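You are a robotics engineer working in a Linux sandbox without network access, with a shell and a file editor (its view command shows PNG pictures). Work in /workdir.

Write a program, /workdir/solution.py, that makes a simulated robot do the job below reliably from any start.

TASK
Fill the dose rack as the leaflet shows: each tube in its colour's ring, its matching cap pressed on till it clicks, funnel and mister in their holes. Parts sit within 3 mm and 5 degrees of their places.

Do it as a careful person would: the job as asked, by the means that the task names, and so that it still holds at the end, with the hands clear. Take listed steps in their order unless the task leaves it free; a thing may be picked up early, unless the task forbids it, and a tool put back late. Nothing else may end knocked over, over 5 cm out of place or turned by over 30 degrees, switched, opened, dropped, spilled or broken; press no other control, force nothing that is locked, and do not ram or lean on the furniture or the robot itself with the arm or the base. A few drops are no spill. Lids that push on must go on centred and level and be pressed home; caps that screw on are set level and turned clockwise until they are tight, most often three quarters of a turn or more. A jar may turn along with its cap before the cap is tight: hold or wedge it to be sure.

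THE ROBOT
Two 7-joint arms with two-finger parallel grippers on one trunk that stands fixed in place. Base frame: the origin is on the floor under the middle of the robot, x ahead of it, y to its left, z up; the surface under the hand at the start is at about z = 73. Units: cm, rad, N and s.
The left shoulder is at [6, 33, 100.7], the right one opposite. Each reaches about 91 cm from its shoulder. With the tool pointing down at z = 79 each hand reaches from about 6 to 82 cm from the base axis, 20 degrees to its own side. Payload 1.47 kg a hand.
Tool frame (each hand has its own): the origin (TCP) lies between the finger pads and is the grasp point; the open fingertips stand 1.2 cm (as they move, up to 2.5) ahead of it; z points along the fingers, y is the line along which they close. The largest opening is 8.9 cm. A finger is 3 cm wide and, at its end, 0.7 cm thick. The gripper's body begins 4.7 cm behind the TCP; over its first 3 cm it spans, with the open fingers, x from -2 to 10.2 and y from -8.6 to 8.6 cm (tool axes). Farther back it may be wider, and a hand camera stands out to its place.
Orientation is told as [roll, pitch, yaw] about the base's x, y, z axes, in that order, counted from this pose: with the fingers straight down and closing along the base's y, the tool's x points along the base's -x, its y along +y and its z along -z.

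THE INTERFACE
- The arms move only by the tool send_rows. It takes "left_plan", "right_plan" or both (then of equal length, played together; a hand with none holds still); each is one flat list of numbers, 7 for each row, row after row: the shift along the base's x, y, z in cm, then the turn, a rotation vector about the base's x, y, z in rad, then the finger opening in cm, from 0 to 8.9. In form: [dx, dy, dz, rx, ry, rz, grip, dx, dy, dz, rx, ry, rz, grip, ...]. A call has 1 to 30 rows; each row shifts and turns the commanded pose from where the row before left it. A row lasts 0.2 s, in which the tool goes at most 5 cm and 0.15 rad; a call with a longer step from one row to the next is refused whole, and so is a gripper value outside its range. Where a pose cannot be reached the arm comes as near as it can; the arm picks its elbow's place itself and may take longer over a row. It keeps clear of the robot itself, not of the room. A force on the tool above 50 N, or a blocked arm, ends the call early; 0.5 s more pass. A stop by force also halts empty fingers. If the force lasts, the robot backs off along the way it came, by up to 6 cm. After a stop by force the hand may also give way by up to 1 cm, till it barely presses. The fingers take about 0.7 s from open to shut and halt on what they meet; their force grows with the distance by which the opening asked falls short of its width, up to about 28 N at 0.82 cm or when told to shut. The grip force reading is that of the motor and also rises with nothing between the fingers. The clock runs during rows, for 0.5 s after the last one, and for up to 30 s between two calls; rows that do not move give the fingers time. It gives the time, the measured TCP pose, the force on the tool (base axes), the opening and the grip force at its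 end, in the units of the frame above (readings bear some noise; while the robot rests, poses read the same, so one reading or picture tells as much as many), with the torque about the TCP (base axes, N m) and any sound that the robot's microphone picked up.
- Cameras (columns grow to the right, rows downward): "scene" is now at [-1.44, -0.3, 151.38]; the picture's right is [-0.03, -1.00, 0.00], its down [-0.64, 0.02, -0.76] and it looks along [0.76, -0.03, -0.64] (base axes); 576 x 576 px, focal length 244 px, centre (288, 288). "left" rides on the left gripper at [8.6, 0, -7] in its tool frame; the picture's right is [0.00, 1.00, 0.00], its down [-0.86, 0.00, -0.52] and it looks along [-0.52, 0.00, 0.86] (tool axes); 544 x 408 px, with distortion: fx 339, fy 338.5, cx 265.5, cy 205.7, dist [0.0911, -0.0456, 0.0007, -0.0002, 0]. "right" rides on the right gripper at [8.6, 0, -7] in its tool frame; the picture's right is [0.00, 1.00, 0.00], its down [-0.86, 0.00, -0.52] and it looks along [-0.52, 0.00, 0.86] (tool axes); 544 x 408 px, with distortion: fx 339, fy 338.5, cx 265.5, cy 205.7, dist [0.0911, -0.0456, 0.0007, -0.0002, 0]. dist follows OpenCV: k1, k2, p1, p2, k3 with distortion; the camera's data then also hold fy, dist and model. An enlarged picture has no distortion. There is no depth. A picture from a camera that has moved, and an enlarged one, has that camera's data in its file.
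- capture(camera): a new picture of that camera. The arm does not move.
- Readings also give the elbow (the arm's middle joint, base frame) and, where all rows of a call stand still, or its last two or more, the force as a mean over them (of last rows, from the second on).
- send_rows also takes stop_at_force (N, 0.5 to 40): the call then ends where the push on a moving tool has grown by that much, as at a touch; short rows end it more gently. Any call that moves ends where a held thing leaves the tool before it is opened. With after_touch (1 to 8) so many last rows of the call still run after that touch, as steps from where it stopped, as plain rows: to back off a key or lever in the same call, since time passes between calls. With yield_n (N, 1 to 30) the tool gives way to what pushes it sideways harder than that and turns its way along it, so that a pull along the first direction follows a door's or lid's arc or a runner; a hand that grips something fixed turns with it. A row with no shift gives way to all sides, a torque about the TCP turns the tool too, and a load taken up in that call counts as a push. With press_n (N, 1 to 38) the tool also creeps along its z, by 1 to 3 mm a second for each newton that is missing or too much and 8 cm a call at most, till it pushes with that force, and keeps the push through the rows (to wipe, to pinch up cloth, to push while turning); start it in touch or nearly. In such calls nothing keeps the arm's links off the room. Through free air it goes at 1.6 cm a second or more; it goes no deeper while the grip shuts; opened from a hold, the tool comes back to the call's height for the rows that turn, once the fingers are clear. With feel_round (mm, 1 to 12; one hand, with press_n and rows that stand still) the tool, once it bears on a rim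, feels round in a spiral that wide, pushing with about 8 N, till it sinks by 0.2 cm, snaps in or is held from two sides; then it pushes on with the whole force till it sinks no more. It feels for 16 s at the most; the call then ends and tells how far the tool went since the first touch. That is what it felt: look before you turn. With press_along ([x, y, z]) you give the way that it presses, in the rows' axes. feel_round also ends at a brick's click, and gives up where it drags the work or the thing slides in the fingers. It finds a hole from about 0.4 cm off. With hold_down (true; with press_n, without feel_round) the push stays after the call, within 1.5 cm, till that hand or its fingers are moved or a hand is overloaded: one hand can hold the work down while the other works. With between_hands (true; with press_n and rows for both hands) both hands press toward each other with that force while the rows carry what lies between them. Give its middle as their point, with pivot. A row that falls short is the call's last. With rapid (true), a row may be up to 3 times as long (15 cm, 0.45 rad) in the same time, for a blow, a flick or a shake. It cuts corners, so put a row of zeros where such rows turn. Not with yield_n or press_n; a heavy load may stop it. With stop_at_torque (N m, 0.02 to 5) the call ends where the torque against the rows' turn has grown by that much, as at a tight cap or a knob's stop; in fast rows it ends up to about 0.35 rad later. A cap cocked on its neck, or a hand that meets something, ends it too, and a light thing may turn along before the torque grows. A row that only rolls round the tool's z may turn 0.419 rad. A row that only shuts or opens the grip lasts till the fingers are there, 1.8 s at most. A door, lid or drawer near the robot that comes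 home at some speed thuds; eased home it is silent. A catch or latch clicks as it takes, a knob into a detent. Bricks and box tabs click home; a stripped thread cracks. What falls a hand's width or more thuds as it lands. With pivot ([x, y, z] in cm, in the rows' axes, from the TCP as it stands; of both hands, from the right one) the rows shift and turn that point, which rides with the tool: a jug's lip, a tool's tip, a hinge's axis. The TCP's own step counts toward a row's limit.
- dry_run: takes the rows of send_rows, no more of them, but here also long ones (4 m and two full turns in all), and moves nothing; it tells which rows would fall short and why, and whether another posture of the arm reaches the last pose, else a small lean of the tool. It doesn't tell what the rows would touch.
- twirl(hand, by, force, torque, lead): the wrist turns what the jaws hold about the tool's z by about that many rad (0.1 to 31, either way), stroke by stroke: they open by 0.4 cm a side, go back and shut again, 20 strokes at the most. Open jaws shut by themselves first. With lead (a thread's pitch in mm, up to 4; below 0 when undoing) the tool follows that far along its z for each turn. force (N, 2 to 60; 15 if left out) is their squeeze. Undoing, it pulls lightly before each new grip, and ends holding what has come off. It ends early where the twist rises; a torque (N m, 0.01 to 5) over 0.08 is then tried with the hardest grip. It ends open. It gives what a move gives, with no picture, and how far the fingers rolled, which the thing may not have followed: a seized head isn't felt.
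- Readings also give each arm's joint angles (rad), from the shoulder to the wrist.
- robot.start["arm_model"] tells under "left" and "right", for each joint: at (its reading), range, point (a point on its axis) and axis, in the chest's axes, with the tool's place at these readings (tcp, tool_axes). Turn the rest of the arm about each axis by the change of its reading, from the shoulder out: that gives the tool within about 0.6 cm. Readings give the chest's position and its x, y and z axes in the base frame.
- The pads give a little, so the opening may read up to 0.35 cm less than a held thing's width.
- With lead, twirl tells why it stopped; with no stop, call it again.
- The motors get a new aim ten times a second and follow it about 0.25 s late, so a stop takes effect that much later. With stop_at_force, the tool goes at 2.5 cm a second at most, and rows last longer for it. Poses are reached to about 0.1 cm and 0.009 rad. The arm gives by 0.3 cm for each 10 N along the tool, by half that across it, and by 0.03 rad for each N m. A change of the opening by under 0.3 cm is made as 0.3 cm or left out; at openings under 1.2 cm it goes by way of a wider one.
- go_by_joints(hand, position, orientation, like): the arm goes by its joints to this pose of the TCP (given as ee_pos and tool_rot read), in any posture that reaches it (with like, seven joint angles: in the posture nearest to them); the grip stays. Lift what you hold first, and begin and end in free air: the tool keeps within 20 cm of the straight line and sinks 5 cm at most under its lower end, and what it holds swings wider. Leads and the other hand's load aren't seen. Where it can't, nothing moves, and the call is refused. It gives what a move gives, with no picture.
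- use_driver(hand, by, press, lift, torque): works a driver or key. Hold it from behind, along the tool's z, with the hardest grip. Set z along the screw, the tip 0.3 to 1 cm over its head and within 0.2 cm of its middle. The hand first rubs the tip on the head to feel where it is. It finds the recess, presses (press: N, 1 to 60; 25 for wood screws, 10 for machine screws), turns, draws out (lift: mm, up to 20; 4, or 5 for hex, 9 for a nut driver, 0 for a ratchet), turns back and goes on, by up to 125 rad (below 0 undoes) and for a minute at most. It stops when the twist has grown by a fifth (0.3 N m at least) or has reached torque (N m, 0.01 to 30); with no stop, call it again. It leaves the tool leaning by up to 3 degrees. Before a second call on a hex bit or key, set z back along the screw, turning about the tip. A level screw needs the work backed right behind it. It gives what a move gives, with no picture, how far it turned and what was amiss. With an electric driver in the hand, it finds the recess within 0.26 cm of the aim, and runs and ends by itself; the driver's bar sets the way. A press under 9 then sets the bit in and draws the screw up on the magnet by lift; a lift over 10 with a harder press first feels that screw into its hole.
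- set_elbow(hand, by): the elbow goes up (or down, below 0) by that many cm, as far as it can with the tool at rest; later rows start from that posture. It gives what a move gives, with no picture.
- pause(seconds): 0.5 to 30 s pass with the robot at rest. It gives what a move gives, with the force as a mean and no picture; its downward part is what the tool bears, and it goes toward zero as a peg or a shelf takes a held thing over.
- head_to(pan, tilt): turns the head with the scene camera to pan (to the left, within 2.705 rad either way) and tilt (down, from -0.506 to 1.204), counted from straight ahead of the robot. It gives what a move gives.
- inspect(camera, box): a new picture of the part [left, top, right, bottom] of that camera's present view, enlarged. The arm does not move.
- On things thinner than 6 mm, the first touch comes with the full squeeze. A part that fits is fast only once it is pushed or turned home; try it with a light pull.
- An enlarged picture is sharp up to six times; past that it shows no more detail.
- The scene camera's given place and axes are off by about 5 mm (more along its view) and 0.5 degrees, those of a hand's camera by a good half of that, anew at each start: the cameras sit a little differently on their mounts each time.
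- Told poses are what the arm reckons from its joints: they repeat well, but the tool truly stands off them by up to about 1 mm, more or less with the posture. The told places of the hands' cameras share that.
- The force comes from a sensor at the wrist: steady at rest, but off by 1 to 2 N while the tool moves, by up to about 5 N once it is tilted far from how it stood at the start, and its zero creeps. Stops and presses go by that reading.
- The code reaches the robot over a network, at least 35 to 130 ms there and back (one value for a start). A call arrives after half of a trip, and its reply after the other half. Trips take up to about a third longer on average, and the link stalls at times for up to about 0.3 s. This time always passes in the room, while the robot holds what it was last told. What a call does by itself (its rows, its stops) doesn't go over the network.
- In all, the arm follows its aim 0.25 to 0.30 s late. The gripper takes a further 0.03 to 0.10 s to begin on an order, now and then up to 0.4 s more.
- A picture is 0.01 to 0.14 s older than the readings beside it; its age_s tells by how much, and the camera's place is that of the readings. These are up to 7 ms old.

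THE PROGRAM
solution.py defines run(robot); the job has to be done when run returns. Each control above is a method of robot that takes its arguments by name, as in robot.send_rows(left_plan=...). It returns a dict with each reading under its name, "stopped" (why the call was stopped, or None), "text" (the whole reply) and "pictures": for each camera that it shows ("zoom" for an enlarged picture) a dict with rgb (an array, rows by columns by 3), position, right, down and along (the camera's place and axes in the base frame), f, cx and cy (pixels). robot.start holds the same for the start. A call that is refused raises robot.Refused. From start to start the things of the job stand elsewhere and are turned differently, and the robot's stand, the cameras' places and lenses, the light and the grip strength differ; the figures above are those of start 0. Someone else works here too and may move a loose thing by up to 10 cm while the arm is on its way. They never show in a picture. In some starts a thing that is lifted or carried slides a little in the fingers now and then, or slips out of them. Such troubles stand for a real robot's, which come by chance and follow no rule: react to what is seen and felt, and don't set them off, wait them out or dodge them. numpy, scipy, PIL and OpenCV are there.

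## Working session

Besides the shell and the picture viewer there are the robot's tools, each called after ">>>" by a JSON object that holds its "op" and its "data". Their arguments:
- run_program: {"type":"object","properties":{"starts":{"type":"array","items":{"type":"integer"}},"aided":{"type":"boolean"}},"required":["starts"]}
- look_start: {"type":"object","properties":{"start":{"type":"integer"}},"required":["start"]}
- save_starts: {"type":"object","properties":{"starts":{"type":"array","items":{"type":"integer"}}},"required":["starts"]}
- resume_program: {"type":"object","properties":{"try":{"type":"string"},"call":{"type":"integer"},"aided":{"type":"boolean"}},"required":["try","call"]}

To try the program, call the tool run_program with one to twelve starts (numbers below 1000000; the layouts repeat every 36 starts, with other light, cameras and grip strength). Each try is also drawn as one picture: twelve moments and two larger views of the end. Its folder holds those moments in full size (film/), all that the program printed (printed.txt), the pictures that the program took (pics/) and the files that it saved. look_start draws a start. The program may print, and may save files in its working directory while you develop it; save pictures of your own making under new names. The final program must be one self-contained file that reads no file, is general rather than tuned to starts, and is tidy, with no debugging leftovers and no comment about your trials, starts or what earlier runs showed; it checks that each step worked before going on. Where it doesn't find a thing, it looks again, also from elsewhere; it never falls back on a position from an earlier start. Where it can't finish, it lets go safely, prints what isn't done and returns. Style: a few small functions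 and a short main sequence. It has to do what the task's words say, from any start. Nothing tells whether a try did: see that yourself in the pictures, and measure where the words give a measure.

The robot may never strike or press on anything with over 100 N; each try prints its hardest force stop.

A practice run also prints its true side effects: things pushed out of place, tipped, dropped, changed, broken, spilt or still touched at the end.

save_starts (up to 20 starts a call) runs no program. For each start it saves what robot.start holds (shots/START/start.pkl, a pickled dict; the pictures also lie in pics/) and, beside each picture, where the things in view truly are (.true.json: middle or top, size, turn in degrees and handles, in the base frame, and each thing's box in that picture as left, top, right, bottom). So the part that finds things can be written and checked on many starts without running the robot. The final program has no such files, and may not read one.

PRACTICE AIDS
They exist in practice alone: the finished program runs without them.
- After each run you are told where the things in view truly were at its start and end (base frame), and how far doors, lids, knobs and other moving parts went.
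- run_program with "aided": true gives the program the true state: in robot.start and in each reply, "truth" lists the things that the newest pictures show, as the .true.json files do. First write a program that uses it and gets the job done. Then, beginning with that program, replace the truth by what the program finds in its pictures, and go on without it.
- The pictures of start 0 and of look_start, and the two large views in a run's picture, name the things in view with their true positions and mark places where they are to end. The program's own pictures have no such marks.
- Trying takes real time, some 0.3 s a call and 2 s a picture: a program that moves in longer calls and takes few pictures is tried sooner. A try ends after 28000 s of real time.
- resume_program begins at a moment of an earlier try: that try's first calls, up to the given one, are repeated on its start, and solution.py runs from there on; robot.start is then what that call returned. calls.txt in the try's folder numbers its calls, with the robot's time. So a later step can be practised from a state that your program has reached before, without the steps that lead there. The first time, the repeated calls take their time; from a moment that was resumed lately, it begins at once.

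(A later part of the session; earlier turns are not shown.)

View /workdir/mine/m.png

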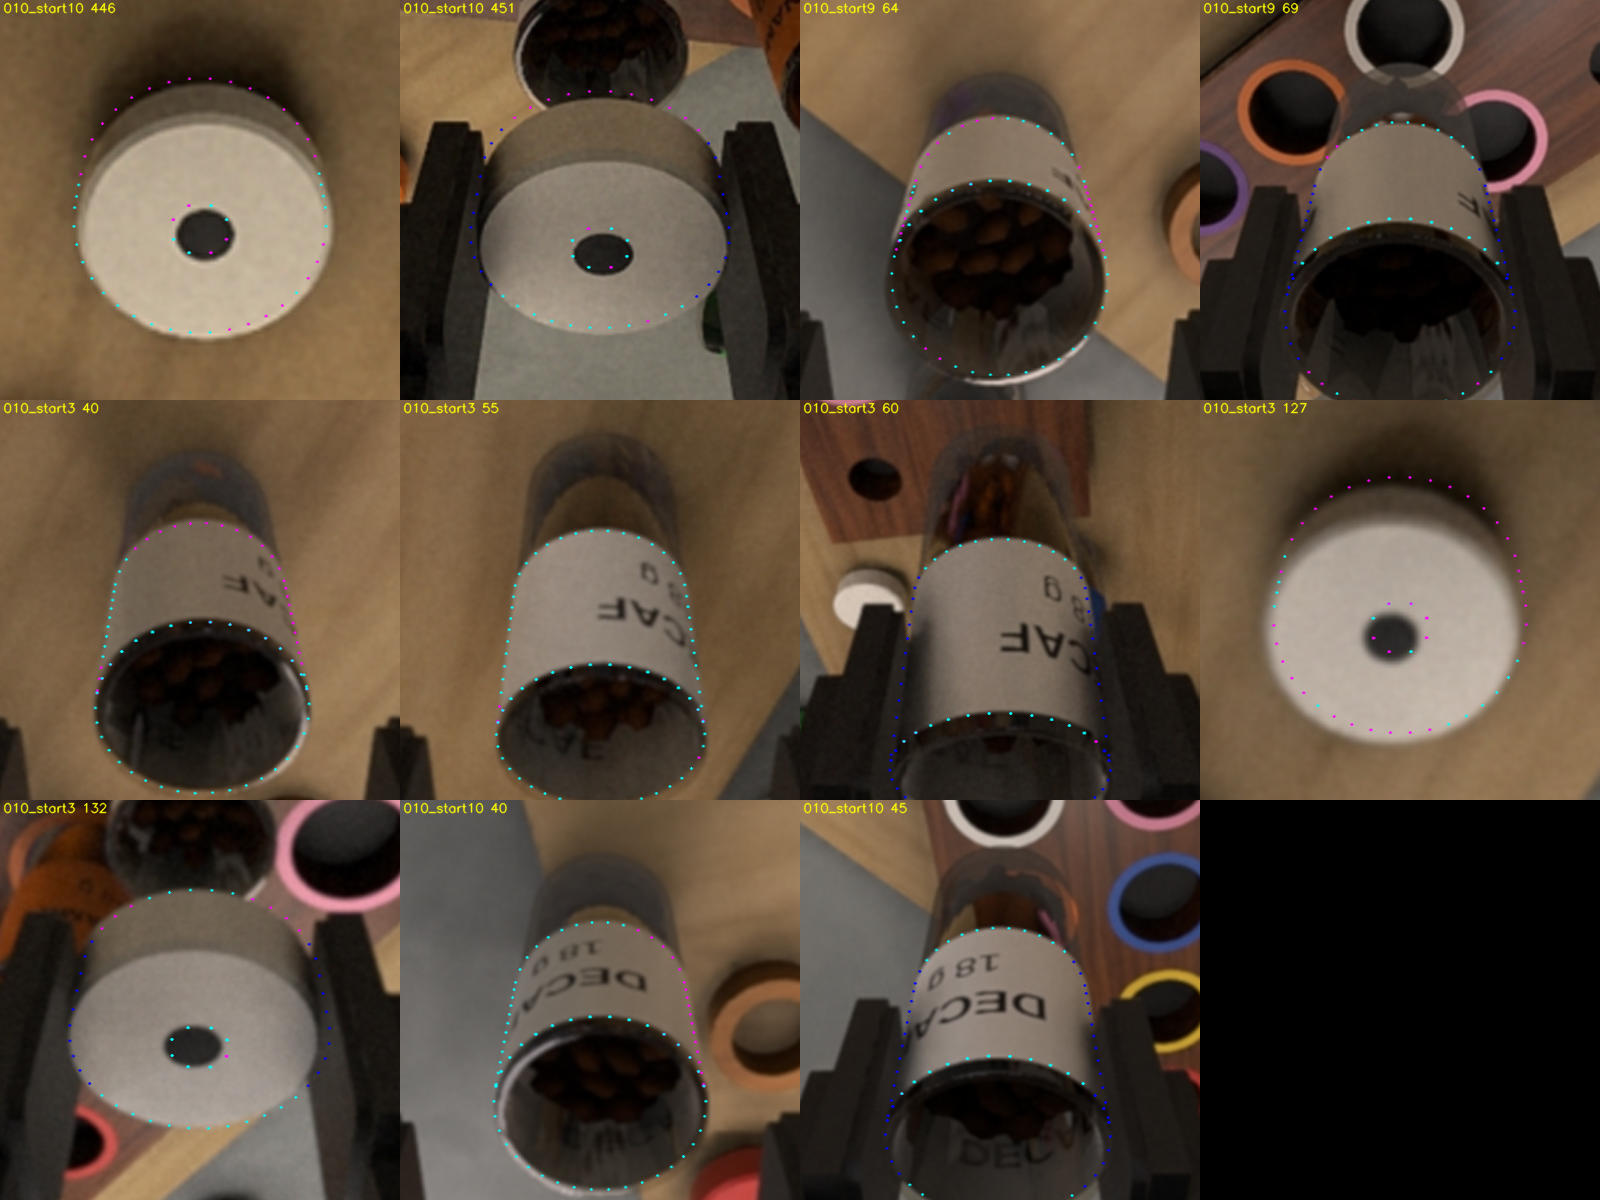

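```bash
cd /workdir && wc -l src/* dev/* && cat src/00_head* src/10_geometry* src/20_shapes*
```

```text
   53 src/00_head.py
   74 src/10_geometry.py
  161 src/20_shapes.py
  201 src/30_vision.py
   53 src/35_parts.py
  167 src/40_arms.py
   65 src/45_cameras.py
  184 src/50_bench.py
  205 src/60_plan.py
   91 src/70_cell.py
  171 src/80_trips.py
    4 dev/build.sh
   19 dev/data.py
    7 dev/ed.py
    4 dev/head.py
   41 dev/lib0.py
   10 dev/mont.py
  155 dev/old_motion.py
   62 dev/rep.py
    4 dev/sh.sh
   29 dev/sum.py
   26 dev/t_detect.py
   34 dev/t_plan.py
   70 dev/tail.py
   40 dev/vis.py
 1930 total
"""Fills the dose rack in the leaflet's order: tubes, caps, mister and funnel.

Things are found by fitting their outlines to pictures. Each trip of a hand is planned from a
fresh survey. A part that no grip can take straight to its place is set down and gripped anew.
Lengths are in cm, angles in rad, forces in N; poses are 4 x 4 matrices in the base frame.
"""
from dataclasses import dataclass, field

import cv2
import numpy as np
from scipy.optimize import least_squares
from scipy.spatial import cKDTree
from scipy.spatial.transform import Rotation

UP = np.array([0., 0, 1])
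TABLE, MAT_THICKNESS = 73., 1.
OVER_LOOSE, OVER_ALL = 83.5, 87.

FINGERS_DOWN = np.diag([-1., 1, -1])
SHOULDER = np.array([6, 33, 100.7])
PARK = np.array([32., 54, 102])
WIDE, MOST_LEAN = 8.9, .98
GRASP_PLAY, RELEASE_PLAY = 1.3, .8
HAND_CAMERA = np.array([8.6, 0, -7])
HAND_SIGHT = np.array([-.518, 0, .855])
MOUNT_SPREAD = {"scene": [.5, .5, 1, .009, .009, .009], "left": [.3, .3, .3, .005, .005, .005],
                "right": [.3, .3, .3, .005, .005, .005], "rack": [9, 9, 9, 1, 1, 1]}

BACK_ROW = ("white", "orange", "purple", "green")
FRONT_ROW = ("pink", "blue", "yellow", "red")
STEPS = [[f"{colour} {kind}" for colour in row]
         for row in (BACK_ROW, FRONT_ROW) for kind in ("tube", "cap")] + [["mister"], ["funnel"]]

# The rack's frame lies in the middle of its top face, with x toward the back row.
RACK_HEIGHT, HOLE_DEPTH = 3.5, 2.2
RINGS = {colour: (x, -5.5 + 5.7 * i)
         for x, row in ((3, BACK_ROW), (-3, FRONT_ROW)) for i, colour in enumerate(row)}
PLAIN_HOLES = {"mister": (-3.2, -11.6, 1.19), "funnel": (2.8, -11.6, 1.44)}

# Hue, its tolerance, least and most saturation, least and most brightness (the table has 1).
PAINTS = {
    "red": (3, 7, .5, 1, .5, 9), "orange": (23, 4, .56, 1, .85, 9),
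    "yellow": (46, 5, .56, 1, .6, 9), "green": (116, 20, .33, 1, .35, 9),
    "blue": (224, 12, .35, 1, .4, 9), "purple": (278, 16, .33, 1, .35, 9),
    "pink": (346, 10, .26, .52, .65, 9), "white": (0, 180, 0, .2, .95, 9),
    "amber": (22, 5, .4, 1, .35, 1.3), "black": (0, 180, 0, .45, 0, .6),
    "beans": (0, 180, 0, 1, 0, .55), "plug": (0, 180, 0, 1, 0, .55), "glass": (0, 180, 0, 1, 0, 9),
    "metal": (0, 180, 0, .3, .3, 9),
    "mirror": (0, 180, 0, .5, .3, 9), "walnut": (19, 5, .42, .75, .4, 1.1),
    "mat": (33, 4, .33, .55, .6, 9), "paper": (0, 180, 0, .2, 1.25, 9),
}


# ---------------------------------------------------------------- geometry

def unit(v):
    return v / np.maximum(np.linalg.norm(v, axis=-1, keepdims=True), 1e-9)


def turn(rotvec):
    rotvec = np.array(rotvec, float)
    return Rotation.from_rotvec(rotvec.reshape(-1, 3)).as_matrix().reshape(rotvec.shape + (3,))


def wrap(angle):
    return (angle + np.pi) % (2 * np.pi) - np.pi


def frame(position=(0, 0, 0), rotation=np.eye(3)):
    """One pose or an array of poses."""
    position = np.asarray(position)
    pose = np.zeros(np.broadcast_shapes(position.shape[:-1], rotation.shape[:-2]) + (4, 4))
    pose[..., :3, :3], pose[..., :3, 3], pose[..., 3, 3] = rotation, position, 1
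    return pose


def spins(count):
    """Evenly spaced turns about z."""
    return frame(rotation=turn(np.outer(np.arange(count) * 2 * np.pi / count, UP)))


def rotate(pose, vectors):
    return np.asarray(vectors) @ np.swapaxes(pose[..., :3, :3], -1, -2)


def apply(pose, points):
    return rotate(pose, points) + (pose[..., None, :3, 3] if pose.ndim > 2 else pose[:3, 3])


def shifted(pose, by):
    return frame(pose[..., :3, 3] + by, pose[..., :3, :3])


def nudged(pose, twist, pivot):
    """The pose shifted by twist[:3] and turned about the pivot by twist[3:]."""
    motion = frame(pivot + twist[..., :3], turn(twist[..., 3:]))
    return motion @ shifted(pose, -pivot)


def angle_between(a, b):
    return np.arccos(np.clip(np.sum(a * b, axis=-1), -1, 1))


def swing(a, b):
    """The rotation vector of the smallest turn from direction a to b."""
    return unit(np.cross(a, b)) * angle_between(a, b)[..., None]


def grid(*ticks):
    return np.stack(np.meshgrid(*ticks, indexing="ij"), -1).reshape(-1, len(ticks)).astype(float)


def steps(low, high, step):
    return np.linspace(low, high, int(np.ceil(abs(high - low) / step - 1e-9)) + 1)


def box_points(xs, ys, zs, step):
    """Points on the faces of a box."""
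    points = grid(*(steps(*span, step) for span in (xs, ys, zs)))
    return points[((points == points.min(0)) | (points == points.max(0))).any(1)]


def circle(radius, z, count):
    a = (np.arange(count) + .5) * 2 * np.pi / count
    return np.column_stack([radius * np.cos(a), radius * np.sin(a), np.full(count, float(z))])


# ---------------------------------------------------------------- shapes
# A shape offers its edges and its painted skin as seen from an eye. Edges run anticlockwise
# round their paint. Both come as points with weights and paints, for many poses at once.

class Lathe:
    """A solid of revolution about z. Profile rows: radius, height, paint up to the next row.

    A clear rim may stand above the profile. Glass shows only edges; beans and plugs show none.
    """

    def __init__(self, *profile, rim=0):
        self.r, self.z = np.array([row[:2] for row in profile], float).T
        paints = [row[2] for row in profile[:-1]]
        self.normals = unit(np.column_stack([np.diff(self.z), -np.diff(self.r)]))
        self.middle = UP * max(self.z.max(), rim) / 2
        self.hull = np.vstack([circle(*self.at(band, share), int(self.at(band, share)[0] * 12) + 1)
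                               for band in range(len(paints))
                               for share in np.linspace(0, 1, int(self.length(band) * 2) + 2)])
        self.hull[self.hull[:, 2] > self.z.max() - .01, 2] = 2 * self.middle[2]
        edges, skin = [], []
        for band, paint in enumerate(paints):
            if paint not in (None, "glass"):
                skin += self.skin_rows(band, paint)
            if paint not in (None, "beans", "plug"):
                edges += self.edge_rows(band, paints)
        self.edge_table, self.skin_table = np.array(edges), np.array(skin)

    def at(self, band, share):
        return [v[band] + share * (v[band + 1] - v[band]) for v in (self.r, self.z)]

    def length(self, band):
        return np.hypot(np.diff(self.r)[band], np.diff(self.z)[band])

    def skin_rows(self, band, paint):
        """Rows of band, radius, height, azimuth, how squarely it has to be seen, and paint."""
        count = int(self.length(band) * self.at(band, .5)[0] * 16) + 1
        least = .45 if paint == "beans" else .2
        return [[band, *self.at(band, (i + .5) / count), i * 2.4, least, *PAINTS[paint]] for i in range(count)]

    def edge_rows(self, band, paints):
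        """Rows of band, radius, height, azimuth (none on a flank), sense, twin band and paint."""
        rows, paint = [], paints[band]
        for end, sense in ((0, 1), (1, -1)):
            radius, height = self.at(band, end)
            twin = band - sense
            twin = twin if 0 <= twin < len(paints) and paints[twin] == paint != "metal" else -1
            count = int(radius * 20)
            rows += [[band, radius, height, (i + .5) * 2 * np.pi / count, sense, twin] for i in range(count)]
            count = int(self.length(band) * 3) if self.normals[band, 0] > 0 else 0
            rows += [[band, *self.at(band, (i + .5) / count), np.nan, sense, -1] for i in range(count)]
        return [[*row, *PAINTS[paint]] for row in rows]

    def facing(self, poses, eye):
        """The poses spun so that the eye is on their x side, and its x and z there."""
        x, y, z = np.einsum("nji,nj->in", poses[:, :3, :3], eye - poses[:, :3, 3])
        spun = poses @ frame(rotation=turn(np.outer(np.arctan2(y, x), UP)))
        return spun, np.hypot(x, y)[:, None], z[:, None]

    def exposed(self, points, band, x, z):
        """Whether no other part of the solid lies between these points and the eye."""
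        px, py, pz = np.moveaxis(points, -1, 0)

        def gap(t):
            return np.hypot(px + t * (x - px), py * (1 - t))

        top = np.argmax(self.z)
        t = (py ** 2 - px * (x - px)) / ((x - px) ** 2 + py ** 2 + 1e-9)
        free = (t < 0) | (gap(t) > np.interp(pz + t * (z - pz), self.z[:top + 1], self.r[:top + 1], 0, 0) - .03)
        for radius, height in zip(self.r[1:top + 1], self.z[1:top + 1]):
            t = (height - pz) / (z - pz + 1e-9)
            free &= (t < 1e-4) | (t > 1) | (gap(t) > radius - .03)
        through_mouth = (t > -1e-4) & (gap(t) < self.r[top + 1] + .01)
        return np.where(band > top, through_mouth, free)

    def edges(self, poses, eye, stride=1):
        table = self.edge_table[::stride]
        band, twin = table[:, [0, 5]].T.astype(int)
        radius, height, azimuth, sense = table[:, 1:5].T
        poses, x, z = self.facing(poses, eye)
        radial, axial = self.normals.T
        gain, need = radial * x, radial * self.r[:-1] - axial * (z - self.z[:-1])
        flank, horizon = np.isnan(azimuth), (need / (gain + 1e-9))[:, band]
        azimuth = np.where(flank, sense * np.arccos(np.clip(horizon, -1, 1)), azimuth)
        cos, sin = np.cos(azimuth), np.sin(azimuth)
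        faces, twin_faces = (gain[:, i] * cos > need[:, i] for i in (band, twin))
        points = np.stack([radius * cos, radius * sin, height + 0 * cos], -1)
        shown = np.where(flank, abs(horizon) < 1, faces & ~(twin_faces & (twin >= 0)))
        radial, axial = self.normals[band].T
        along = np.where(flank[:, None], np.stack([-axial * cos, -axial * sin, radial + 0 * cos], -1),
                         np.stack([-sin, cos, 0 * cos], -1)) * sense[:, None]
        return apply(poses, points), rotate(poses, along), shown & self.exposed(points, band, x, z), table[:, 6:]

    def skin(self, poses, eye, stride=1):
        table = self.skin_table[::stride]
        band, (radius, height, azimuth, least) = table[:, 0].astype(int), table[:, 1:5].T
        radial, axial = self.normals[band].T
        poses, x, z = self.facing(poses, eye)
        local = np.column_stack([radius * np.cos(azimuth), radius * np.sin(azimuth), height])
        normals = rotate(poses, np.column_stack([radial * np.cos(azimuth), radial * np.sin(azimuth), axial]))
        points = apply(poses, local)
        weights = np.maximum(np.sum(normals * unit(eye - points), -1) - least, 0) / (1 - least)
        return points, weights * self.exposed(local, band, x, z), table[:, 5:]


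class Board:
    """A slab below the plane z = 0, with a painted face that may have rings and holes."""

    def __init__(self, size, paint, rings=(), holes=()):
        x, y, thickness = size[0] / 2, size[1] / 2, size[2]
        self.half, self.middle = np.array([x, y]), np.zeros(3)
        self.hull = box_points((-x, x), (-y, y), (-thickness, 0), .6)
        corners = np.array([[x, -y, 0], [x, y, 0], [-x, y, 0], [-x, -y, 0], [x, -y, 0]])
        edges = [[*point, *unit(b - a), *PAINTS[paint]] for a, b in zip(corners, corners[1:])
                 for point in np.linspace(a, b, 26)[1:-1]]
        face = grid(np.linspace(-x, x, 11)[1:-1], np.linspace(-y, y, 11)[1:-1], [0])
        skin = []
        for *centre, radius in holes:
            edges += self.round_edge(centre, radius, -1, paint)
            face = face[np.linalg.norm(face[:, :2] - centre, axis=1) > radius + .7]
        for colour, centre in rings:
            edges += self.round_edge(centre, 1.89, -1, colour) + self.round_edge(centre, 2.33, 1, colour)
            skin += [[*point, *PAINTS[colour]] for point in circle(2.1, 0, 11) + [*centre, 0]]
            face = face[np.linalg.norm(face[:, :2] - centre, axis=1) > 2.6]
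        self.edge_table = np.array(edges)
        self.skin_table = np.array(skin + [[*point, *PAINTS[paint]] for point in face])

    @staticmethod
    def round_edge(centre, radius, sense, paint):
        return [[*(radius * way + [*centre, 0]), *(sense * np.cross(UP, way)), *PAINTS[paint]]
                for way in circle(1, 0, 23)]

    def edges(self, poses, eye, stride=1):
        table = self.edge_table[::stride]
        shown = np.ones((len(poses), len(table)), bool)
        return apply(poses, table[:, :3]), rotate(poses, table[:, 3:6]), shown, table[:, 6:]

    def skin(self, poses, eye, stride=1):
        table = self.skin_table[::stride]
        return apply(poses, table[:, :3]), np.ones((len(poses), len(table))), table[:, 3:]


def tube_shape(colour):
    return Lathe((0, 0, None), (1.8, 0, None), (1.8, .8, "beans"), (1.8, 4.3, colour),
                 (1.8, 8.1, "glass"), (0, 8.1), rim=8.4)


def cap_shape(colour):
    return Lathe((0, 0, "plug"), (1.57, 0, None), (1.57, .72, colour), (1.94, .72, colour),
                 (1.94, 1.92, colour), (1.82, 2.03, colour), (.44, 2.03, "black"), (0, 2.03))


FUNNEL = Lathe((0, 0, None), (1.1, 0, "metal"), (1.35, 0, "mirror"), (1.35, 2.55, "mirror"), (2.8, 4.6, "metal"),
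               (2.8, 5.67, "metal"), (2.56, 5.67, None), (2.56, 4.6, "metal"), (1.1, 2.55, None), (0, 2.55))
MISTER = Lathe((0, 0, "amber"), (1.08, 0, "amber"), (1.08, 5, "amber"), (.8, 5.15, "black"),
               (.8, 6.35, "black"), (.59, 6.35, "black"), (.59, 7.52, "black"), (0, 7.52))
RACK = Board((12.4, 30, RACK_HEIGHT), "walnut", RINGS.items(), PLAIN_HOLES.values())
MAT = Board((32.4, 84, MAT_THICKNESS), "mat")
MAT_STUDS = np.vstack([circle(r, 1.3, 24) + [.5, y, 0] for r in (1, 2) for y in (-37.5, 37.5)])
LEAFLET = Board((30.6, 43, .6), "paper")
```

```bash
cd /workdir && cat src/30_vision* src/35_parts* src/40_arms*
```

```text
# ---------------------------------------------------------------- vision

def ramp(value, low, high, soft):
    return np.clip(np.minimum(value - low, high - value) / soft + 1, 0, 1)


def likeness(rgb, paint, shade=1):
    """How well colours match paints, from 0 to 1, where shade may dim them."""
    hsv = cv2.cvtColor(rgb.reshape(1, -1, 3), cv2.COLOR_RGB2HSV).reshape(rgb.shape)
    hue, slack, least_sat, most_sat, least, most = np.moveaxis(np.asarray(paint, np.float32), -1, 0)
    return (ramp((hsv[..., 0] - hue + 180) % 360 - 180, -slack, slack, 7)
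            * ramp(hsv[..., 1], least_sat, most_sat, .12) * ramp(hsv[..., 2], least * shade, most, .25 * shade))


class View:
    """An undistorted picture with its camera's pose and colours corrected."""

    def __init__(self, camera, picture, mount, grey):
        self.camera, self.fingers, self.shade = camera, [], 1
        axes = np.column_stack([picture[key] for key in ("right", "down", "along")])
        self.told = frame(picture["position"], Rotation.from_matrix(axes).as_matrix())
        self.pose = self.told @ mount
        self.f, self.centre = picture["f"], np.array([picture["cx"], picture["cy"]]) - .5
        self.rgb = cv2.GaussianBlur((picture["rgb"] / grey).astype(np.float32), (0, 0), .6)
        self.size = np.array(self.rgb.shape[1::-1])
        self.depths = np.full(self.size[::-1] // 4 + 1, np.inf, np.float32)
        self.steps = np.hypot(*(np.linalg.norm(cv2.Sobel(self.rgb, -1, d, 1 - d), axis=2) for d in (0, 1)))

    @property
    def eye(self):
        return self.pose[:3, 3]

    def project(self, points):
        local = (points - self.eye) @ self.pose[:3, :3]
        depth = np.maximum(local[..., 2], .1)
        return local[..., :2] * (self.f / depth)[..., None] + self.centre, depth

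    def on_level(self, pixels, z):
        rays = rotate(self.pose, np.column_stack([(pixels - self.centre) / self.f, np.ones(len(pixels))]))
        return self.eye + rays * ((z - self.eye[2]) / np.minimum(rays[:, 2], -1e-3))[:, None]

    def sample(self, pixels, image=None):
        image = self.rgb if image is None else image
        count = pixels.size // 2
        where = np.resize(pixels.astype(np.float32), (count // 512 + 1, 512, 2))
        values = cv2.remap(image, where, None, cv2.INTER_LINEAR, borderMode=cv2.BORDER_REPLICATE)
        return values.reshape(where.size // 2, -1)[:count].reshape(pixels.shape[:-1] + image.shape[2:])

    def inside(self, pixels):
        return ((pixels > 3) & (pixels < self.size - 4)).all(-1)

    def screen(self, clouds):
        """Notes the point clouds of things that may hide what is sought."""
        self.depths[:] = np.inf
        for cloud in clouds:
            pixels, depth = self.project(cloud)
            keep = self.inside(pixels) & (depth > 2)
            if keep.any():
                layer = np.full_like(self.depths, np.inf)
                np.minimum.at(layer, tuple((pixels[keep] // 4).astype(int).T[::-1]), depth[keep])
                width = int(.07 * self.f / np.median(depth[keep]) + .9) * 2 + 1
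                self.depths = np.minimum(self.depths, cv2.erode(layer, np.ones((width, width))))

    def sees(self, pixels, depth):
        u, v = np.moveaxis(np.clip(pixels, 0, self.size - 1).astype(int) // 4, -1, 0)
        return self.inside(pixels) & (depth < self.depths[v, u] + .9)

    def busy(self, width):
        """The strongest colour step within so many pixels of each pixel, from 0 to 1."""
        size = (int(width) * 2 + 1,) * 2
        return cv2.blur(cv2.dilate(self.steps / (self.steps + .4), np.ones(size)), size)

    def stands_out(self, pixels, scale):
        """Whether pixels lie on or by something unlike its surroundings; scale is pixels per cm."""
        small = cv2.convertScaleAbs(cv2.resize(self.rgb, None, fx=.25, fy=.25, interpolation=cv2.INTER_AREA), alpha=100)
        odd = cv2.absdiff(small, cv2.medianBlur(small, int(1.5 * scale) * 2 + 1)).max(2)
        return self.sample(pixels / 4, cv2.dilate(odd, np.ones((int(.3 * scale) * 2 + 1,) * 2))) > 22


@dataclass
class Matches:
    """Where the edges of a shape were met in a picture, for each of several poses."""
    points: np.ndarray
    normals: np.ndarray
    offsets: np.ndarray
    quality: np.ndarray
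    shown: np.ndarray
    seen: np.ndarray
    slack: np.ndarray


def match_edges(view, shape, poses, reach):
    """Seeks across each edge, about `reach` cm either way, for a step that leaves its paint."""
    points, along, shown, paint = shape.edges(poses, view.eye)
    pixels, depth = view.project(points)
    tangents = unit(view.project(points + .01 * along)[0] - pixels)
    normals = tangents[..., ::-1] * [-1, 1]
    slack = np.maximum(reach * view.f / depth, 1.5)
    pitch = np.maximum(slack / 8, .8)
    taps = np.arange(-11, 12) * pitch[..., None]
    lines = pixels[..., None, :] + taps[..., None] * normals[..., None, :]
    aside = 1.5 * (pitch[..., None] * tangents)[..., None, :]
    ahead, behind = view.sample(lines + aside), view.sample(lines - aside)
    rgb = (ahead + behind + view.sample(lines)) / 3
    rise = np.linalg.norm(rgb[..., 2:, :] - rgb[..., :-2, :], axis=-1)
    before, here, after = rise[..., 1:-3], rise[..., 2:-2], rise[..., 3:-1]
    askew = np.linalg.norm(ahead - behind, axis=-1)[..., 3:-3]
    painted = likeness(rgb, paint[:, None], view.shade)
    quality = (here ** 2 / (here ** 2 + askew ** 2 + (.05 * view.shade) ** 2) * (here >= np.maximum(before, after))
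               * np.maximum(painted[..., 1:-5], painted[..., :-6])
               * (1 - .4 * painted[..., 6:] * (paint[:, 1:2] < 90)))
    offsets = taps[..., 3:-3] + pitch[..., None] * np.clip(
        (after - before) / np.maximum(4 * here - 2 * before - 2 * after, 1e-6), -.5, .5)
    best = np.argmax(quality / (1 + (offsets / slack[..., None]) ** 2), -1)[..., None]
    offsets, quality = (np.take_along_axis(v, best, -1)[..., 0] for v in (offsets, quality))
    seen = shown & view.sees(pixels, depth)
    return Matches(points, normals, offsets, quality * seen, shown, seen, slack)


def slopes_of(view, found, pivots):
    """How the matched edges move across themselves, in pixels, with a twist about the pivots."""
    pixels = view.project(found.points)[0]
    slopes = np.stack([np.sum((view.project(found.points + d)[0] - pixels) * found.normals, -1)
                       for d in np.eye(3) * .01], -1) / .01
    return np.concatenate([slopes, np.cross(found.points - pivots, slopes)], -1)


def fit(views, shape, poses, spread, axes=np.eye(3), reaches=(.9, .5, .3, .15, .08)):
    """Draws poses onto the edges in pictures. Spread: the likely shift and turn along the axes."""
    basis = np.kron(np.eye(2), axes) * spread
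    moved = np.zeros((len(poses), 6, 1))
    for reach in reaches:
        pivots = apply(poses, [shape.middle])
        found = [match_edges(view, shape, poses, reach) for view in views]
        slopes = np.hstack([slopes_of(view, f, pivots) for view, f in zip(views, found)]) @ basis
        offsets, quality, slack = (np.hstack(v)[..., None]
                                   for v in zip(*((f.offsets, f.quality, f.slack) for f in found)))
        misses = offsets
        for scale in (1, .5, .33):
            pull = np.swapaxes(slopes * quality / ((scale * slack) ** 2 + misses ** 2), 1, 2)
            step = np.linalg.solve(pull @ slopes + np.eye(6), pull @ offsets - moved)
            misses = offsets - slopes @ step
        moved += step
        poses = nudged(poses, step[..., 0] @ basis.T, pivots[:, 0])
    return poses


def mean_seen(*samples):
    """The mean of what pictures show, from (values, seen, shown) for each; a mostly hidden thing earns less."""
    earned, seen, shown = np.moveaxis([[np.sum(values * seen, -1), seen.sum(-1), shown.sum(-1)]
                                       for values, seen, shown in samples], 1, 0)
    return earned.sum(0) / np.maximum(np.maximum(seen.sum(0), .35 * shown.max(0)), 1e-6)


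def skin_samples(view, shape, poses, stride=1):
    points, weights, paint = shape.skin(poses, view.eye, stride)
    pixels, depth = view.project(points)
    return likeness(view.sample(pixels), paint, view.shade), weights * view.sees(pixels, depth), weights


def score(views, shape, poses):
    """How well poses explain pictures (0 to 1), and the most of a thing that any of them has in sight."""
    found = [match_edges(view, shape, poses, .08) for view in views]
    edges = [(f.quality / (1 + (f.offsets / f.slack) ** 4), f.seen, f.shown) for f in found]
    skins = [skin_samples(view, shape, poses) for view in views]
    sights = [[seen.sum(-1) / np.maximum(shown.sum(-1), 3) for _, seen, shown in some] for some in (edges, skins)]
    return mean_seen(*edges) * mean_seen(*skins), np.min(sights, 0).max(0)


def outline_score(view, shape, poses, busy):
    points, _, shown, _ = shape.edges(poses, view.eye, 5)
    pixels, depth = view.project(points)
    return mean_seen((view.sample(pixels, busy), shown & view.sees(pixels, depth), shown))


def chunks(poses):
    return np.array_split(poses, len(poses) // 1000 + 1)


def promising(view, shape, poses, keep):
    """A few distinct poses out of many, by a rough comparison with a picture."""
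    if len(poses) <= keep:
        return poses
    skin = np.concatenate([mean_seen(skin_samples(view, shape, some, 3)) for some in chunks(poses)])
    order = np.argsort(-skin)[:max(min(np.sum(skin > .7 * skin.max()), 20000), 500)]
    poses = poses[order]
    busy = view.busy(.15 * view.f / np.median(view.project(poses[:, :3, 3])[1]))
    rough = skin[order] * np.concatenate([outline_score(view, shape, some, busy) for some in chunks(poses)]) ** 2
    places, chosen = apply(poses, shape.hull[[0, -1]]), []
    for _ in range(keep):
        chosen.append(np.argmax(rough))
        rough *= np.minimum(np.linalg.norm(places - places[chosen[-1]], axis=-1).max(1) / 2, 1) ** .2
    return poses[chosen]


def best_fit(views, shape, poses, spread, axes=np.eye(3)):
    poses = fit(views, shape, poses, spread, axes)
    scores = score(views, shape, poses)[0]
    return poses[np.argmax(scores)], scores.max()


# ---------------------------------------------------------------- parts

@dataclass(eq=False)
class Part:
    name: str
    shape: Lathe
    paint: str
    mark: float             # the height of the middle of that paint
    band: tuple             # the radius where it is gripped, and the heights between which
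    tilts: tuple            # of its axis, at rest
    slot: np.ndarray        # its place in the rack's frame
    sunk: float             # how far it goes into that place
    pose: np.ndarray = None
    placed: bool = False
    trips: int = 0
    searches: int = 0
    failures: list = field(default_factory=list)

    @property
    def cloud(self):
        return apply(self.pose, self.shape.hull)

    @property
    def centre(self):
        return apply(self.pose, self.shape.middle)

    @property
    def unrest(self):
        """How far its true pose may be from a resting one: caps often lean on the mat's edge."""
        return [1, 1, .3, .3, .3, .3] if self.name.endswith("cap") else [1, 1, .2, .06, .06, .3]

    def rests(self, tilt, headings):
        """Poses in which it rests on the plane z = 0 with its middle over the origin."""
        poses = spins(headings if 0 < tilt < 3 else 1) @ frame(rotation=turn([0, tilt, 0]))
        feet = -apply(poses, [self.shape.middle])[:, 0]
        feet[:, 2] = -apply(poses, self.shape.hull)[..., 2].min(1)
        return shifted(poses, feet)


def all_parts():
    lying, over = np.pi / 2, np.pi
    parts = []
    for colour, (x, y) in RINGS.items():
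        parts += [Part(f"{colour} tube", tube_shape(colour), colour, 6.2, (1.8, 0, 8.4), (0, lying),
                       frame([x, y, -HOLE_DEPTH]), HOLE_DEPTH),
                  Part(f"{colour} cap", cap_shape(colour), colour, 1.5, (1.94, .72, 2), (0, lying, over),
                       frame([x, y, 7.7 - HOLE_DEPTH]), .7)]
    slots = {name: frame([x, y, -HOLE_DEPTH]) for name, (x, y, _) in PLAIN_HOLES.items()}
    parts += [Part("mister", MISTER, "amber", 2.4, (1.08, 0, 5), (0, lying), slots["mister"], HOLE_DEPTH),
              Part("funnel", FUNNEL, "metal", 4.6, (2.8, 4.6, 5.67), (0, 1.265, over), slots["funnel"], HOLE_DEPTH)]
    return {part.name: part for part in parts}


# ---------------------------------------------------------------- arms

def tool_frame(position, lean, yaw):
    """The tool turned by yaw from the fingers-down pose, then leant by a rotation vector."""
    return frame(position, turn(lean) @ turn(np.multiply.outer(yaw, UP)) @ FINGERS_DOWN)


def lean_and_yaw(pose):
    lean = swing(-UP, pose[:3, 2])
    y = turn(-lean) @ pose[:3, 1]
    return lean, np.arctan2(-y[0], y[1])


def fingertip(opening):
    """How far the fingertips stand ahead of the TCP."""
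    return np.interp(opening, [2.2, 3.6, 4.6, 5.5, 7, 8.9], [2.5, 2.44, 2.35, 2.2, 1.9, 1.25])


def finger_points(opening, tip, step):
    inner = opening / 2
    finger = np.vstack([box_points((-1.55, 1.55), (inner, inner + .7), (tip - 4.2, tip), step),
                        box_points((-.85, .85), (inner + .7, inner + 1.4), (tip - 4.2, tip - .85), step),
                        box_points((-2, 2), (inner, inner + 1.8), (tip - 6, tip - 4.2), step),
                        box_points((-1, 1), (inner + 1.8, inner + 3.4), (tip - 7.5, tip - 5.6), step),
                        box_points((-1, 1), (inner + 3.4, inner + 5), (tip - 9, tip - 7.2), step)])
    return np.vstack([finger, finger * [1, -1, 1]])


def gripper_points(opening, tip):
    return np.vstack([finger_points(opening, tip, 1.7),
                      box_points((-2.2, 2.2), (-5.2, 5.2), (-4.7, -4.7), 2.3),
                      box_points((-3.9, 3.9), (-5.2, 5.2), (-16, -7.7), 2.9),
                      box_points((7.6, 11.3), (-1.4, 1.4), (-10.5, -6.8), 1.9),
                      [[5.5, 0, -10.5]], circle(4.6, -20, 10), circle(4.6, -25, 10)])


def way_out(tool):
    """The steepest direction in which a part slips out between the open fingers."""
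    return unit(UP - tool[..., 2, 1:2] * tool[..., :3, 1])


def raised(tools, points, level):
    """Tool poses drawn up, where need be, till none of the tool's points is below a level."""
    way = way_out(tools)
    short = np.maximum(level - apply(tools, points)[..., 2].min(-1), 0)
    return shifted(tools, way * (short / way[..., 2])[..., None])


class Arm:
    """One arm, moved in straight lines with the wrist kept off its end stop."""

    def __init__(self, robot, readings, side):
        self.robot, self.readings, self.side = robot, readings, side
        self.sign = 1 if side == "left" else -1
        self.shoulder = SHOULDER * [1, self.sign, 1]
        self.grip = min(self.opening, WIDE)
        self.load, self.sounds = np.empty((0, 3)), ""

    @property
    def pose(self):
        angles = self.readings[self.side + "_tool_rot"]
        rotation = Rotation.from_euler("xyz", angles).as_matrix() @ FINGERS_DOWN
        return frame(self.readings[self.side + "_ee_pos"], rotation)

    @property
    def opening(self):
        return self.readings[self.side + "_opening"]

    @property
    def force(self):
        return np.array(self.readings[self.side + "_ft_force"])

    @property
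    def points(self):
        """The gripper and its load, in the tool's frame."""
        width = max(self.opening, self.grip)
        return np.vstack([gripper_points(width, fingertip(min(width, self.grip or width))), self.load])

    def posture(self, poses):
        """With the elbow up: the wrist's place, the forearm's way, the wrist's bend and its roll."""
        x, y, z, tcp = np.moveaxis(poses[..., :3, :], -1, 0)
        hub = tcp - 24.7 * z
        forearm = (hub - self.shoulder) * [1, 1, 0]
        for _ in range(3):
            outward = unit(np.cross(np.cross(z, forearm), z))
            wrist = hub - 7.6 * outward
            away = wrist - self.shoulder
            span = np.linalg.norm(away, axis=-1, keepdims=True)
            dip = np.arccos(np.clip((span ** 2 + 35.1 ** 2 - 29.8 ** 2) / (70.2 * span), -1, 1)) + .22
            forearm = unit(away) * np.cos(dip) + unit(np.cross(away, np.cross(away, UP))) * np.sin(dip)
        roll = np.arctan2(np.sum(outward * y, -1), np.sum(outward * x, -1))
        return wrist, forearm, angle_between(forearm, z) * np.sign(np.sum(outward * unit(away), -1)), roll

    def strain(self, poses):
        """How awkward poses are for this arm; infinite where they are out of its range."""
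        wrist, _, bend, roll = self.posture(poses)
        span = np.linalg.norm(wrist - self.shoulder, axis=-1)
        lean = angle_between(poses[..., :3, 2], -UP)
        shares = np.array([(span - 59) / 5.5, (42 - span) / 12, (.7 - bend) / .45, (bend - 1.7) / .7,
                           (abs(roll) - 1.9) / .8, lean / MOST_LEAN, (30 - wrist[..., 0]) / 14])
        return np.where(shares.max(0) > 1, np.inf, np.sum(np.maximum(shares, 0) ** 2, 0))

    def bearing(self, pose):
        away = pose[:3, 3] - self.shoulder
        return np.arctan2(away[1], away[0])

    def wound_yaw(self, pose, roll):
        """The yaw of a pose, counted on from the middle of the wrist's range."""
        rough = self.bearing(pose) + np.pi + roll
        return rough + wrap(lean_and_yaw(pose)[1] - rough)

    def path(self, goals, speed=4, start=None):
        """A pose for each row on the way through the goals, each leg eased in and out."""
        joint = self.sign * self.readings[self.side + "_joint angles"][6]
        corners = [(self.pose, joint)] if start is None else [(start, self.posture(start)[3])]
        for goal in goals:
            last, roll = corners[-1]
            same_way = np.allclose(goal[:3, :3], last[:3, :3], atol=.15)
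            corners.append((goal, roll if same_way else self.posture(goal)[3]))
        corners = np.array([[*pose[:3, 3], *lean_and_yaw(pose)[0], self.wound_yaw(pose, roll)]
                            for pose, roll in corners])
        rows = [corners[:1]]
        for a, b in zip(corners, corners[1:]):
            angle = np.linalg.norm((b - a)[3:6]) * 1.15 + abs(b[6] - a[6])
            count = int(max(np.linalg.norm((b - a)[:3]) / speed, angle / .145) + .999)
            strides = np.r_[.5, np.ones(count - 1), .5, 0] if count > 1 else np.ones(count)
            rows.append(a + np.outer(np.cumsum(strides) / strides.sum(), b - a))
        rows = np.vstack(rows)
        return tool_frame(rows[:, :3], rows[:, 3:6], rows[:, 6])

    def rows(self, path):
        turns = Rotation.from_matrix(path[1:, :3, :3] @ np.swapaxes(path[:-1, :3, :3], 1, 2)).as_rotvec()
        return np.column_stack([np.diff(path[:, :3, 3], axis=0), turns, np.full(len(turns), self.grip)])

    def can_follow(self, goals):
        path = self.path(goals)
        rows = self.rows(path[np.linspace(0, len(path) - 1, min(len(path), 31)).round().astype(int)])
        try:
            reply = self.robot.dry_run(**{self.side + "_plan": rows.ravel().tolist()})
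        except self.robot.Refused:
            return False
        return "fall short" not in reply["text"]

    def send(self, rows, **options):
        """Plays rows; gives the reason for a stop, or None."""
        for first in range(0, len(rows), 30):
            plan = {self.side + "_plan": np.ravel(rows[first:first + 30]).tolist()}
            reply = self.robot.send_rows(**plan, **options)
            self.readings.update(reply)
            self.sounds += " ".join(line for line in reply["text"].splitlines() if line.startswith("heard"))
            if reply["stopped"]:
                return reply["stopped"]
        return None

    def move(self, *goals, speed=4, **options):
        return self.send(self.rows(self.path(goals, speed)), **options)

        self.grip = opening
        self.send([[0, 0, 0, 0, 0, 0, opening]])

    def park_pose(self):
        place = frame(PARK * [1, self.sign, 1])
        roll = np.clip(self.sign * self.readings[self.side + "_joint angles"][6], -1.5, 1.5)
        return tool_frame(place[:3, 3], np.zeros(3), self.bearing(place) + np.pi + roll)
```

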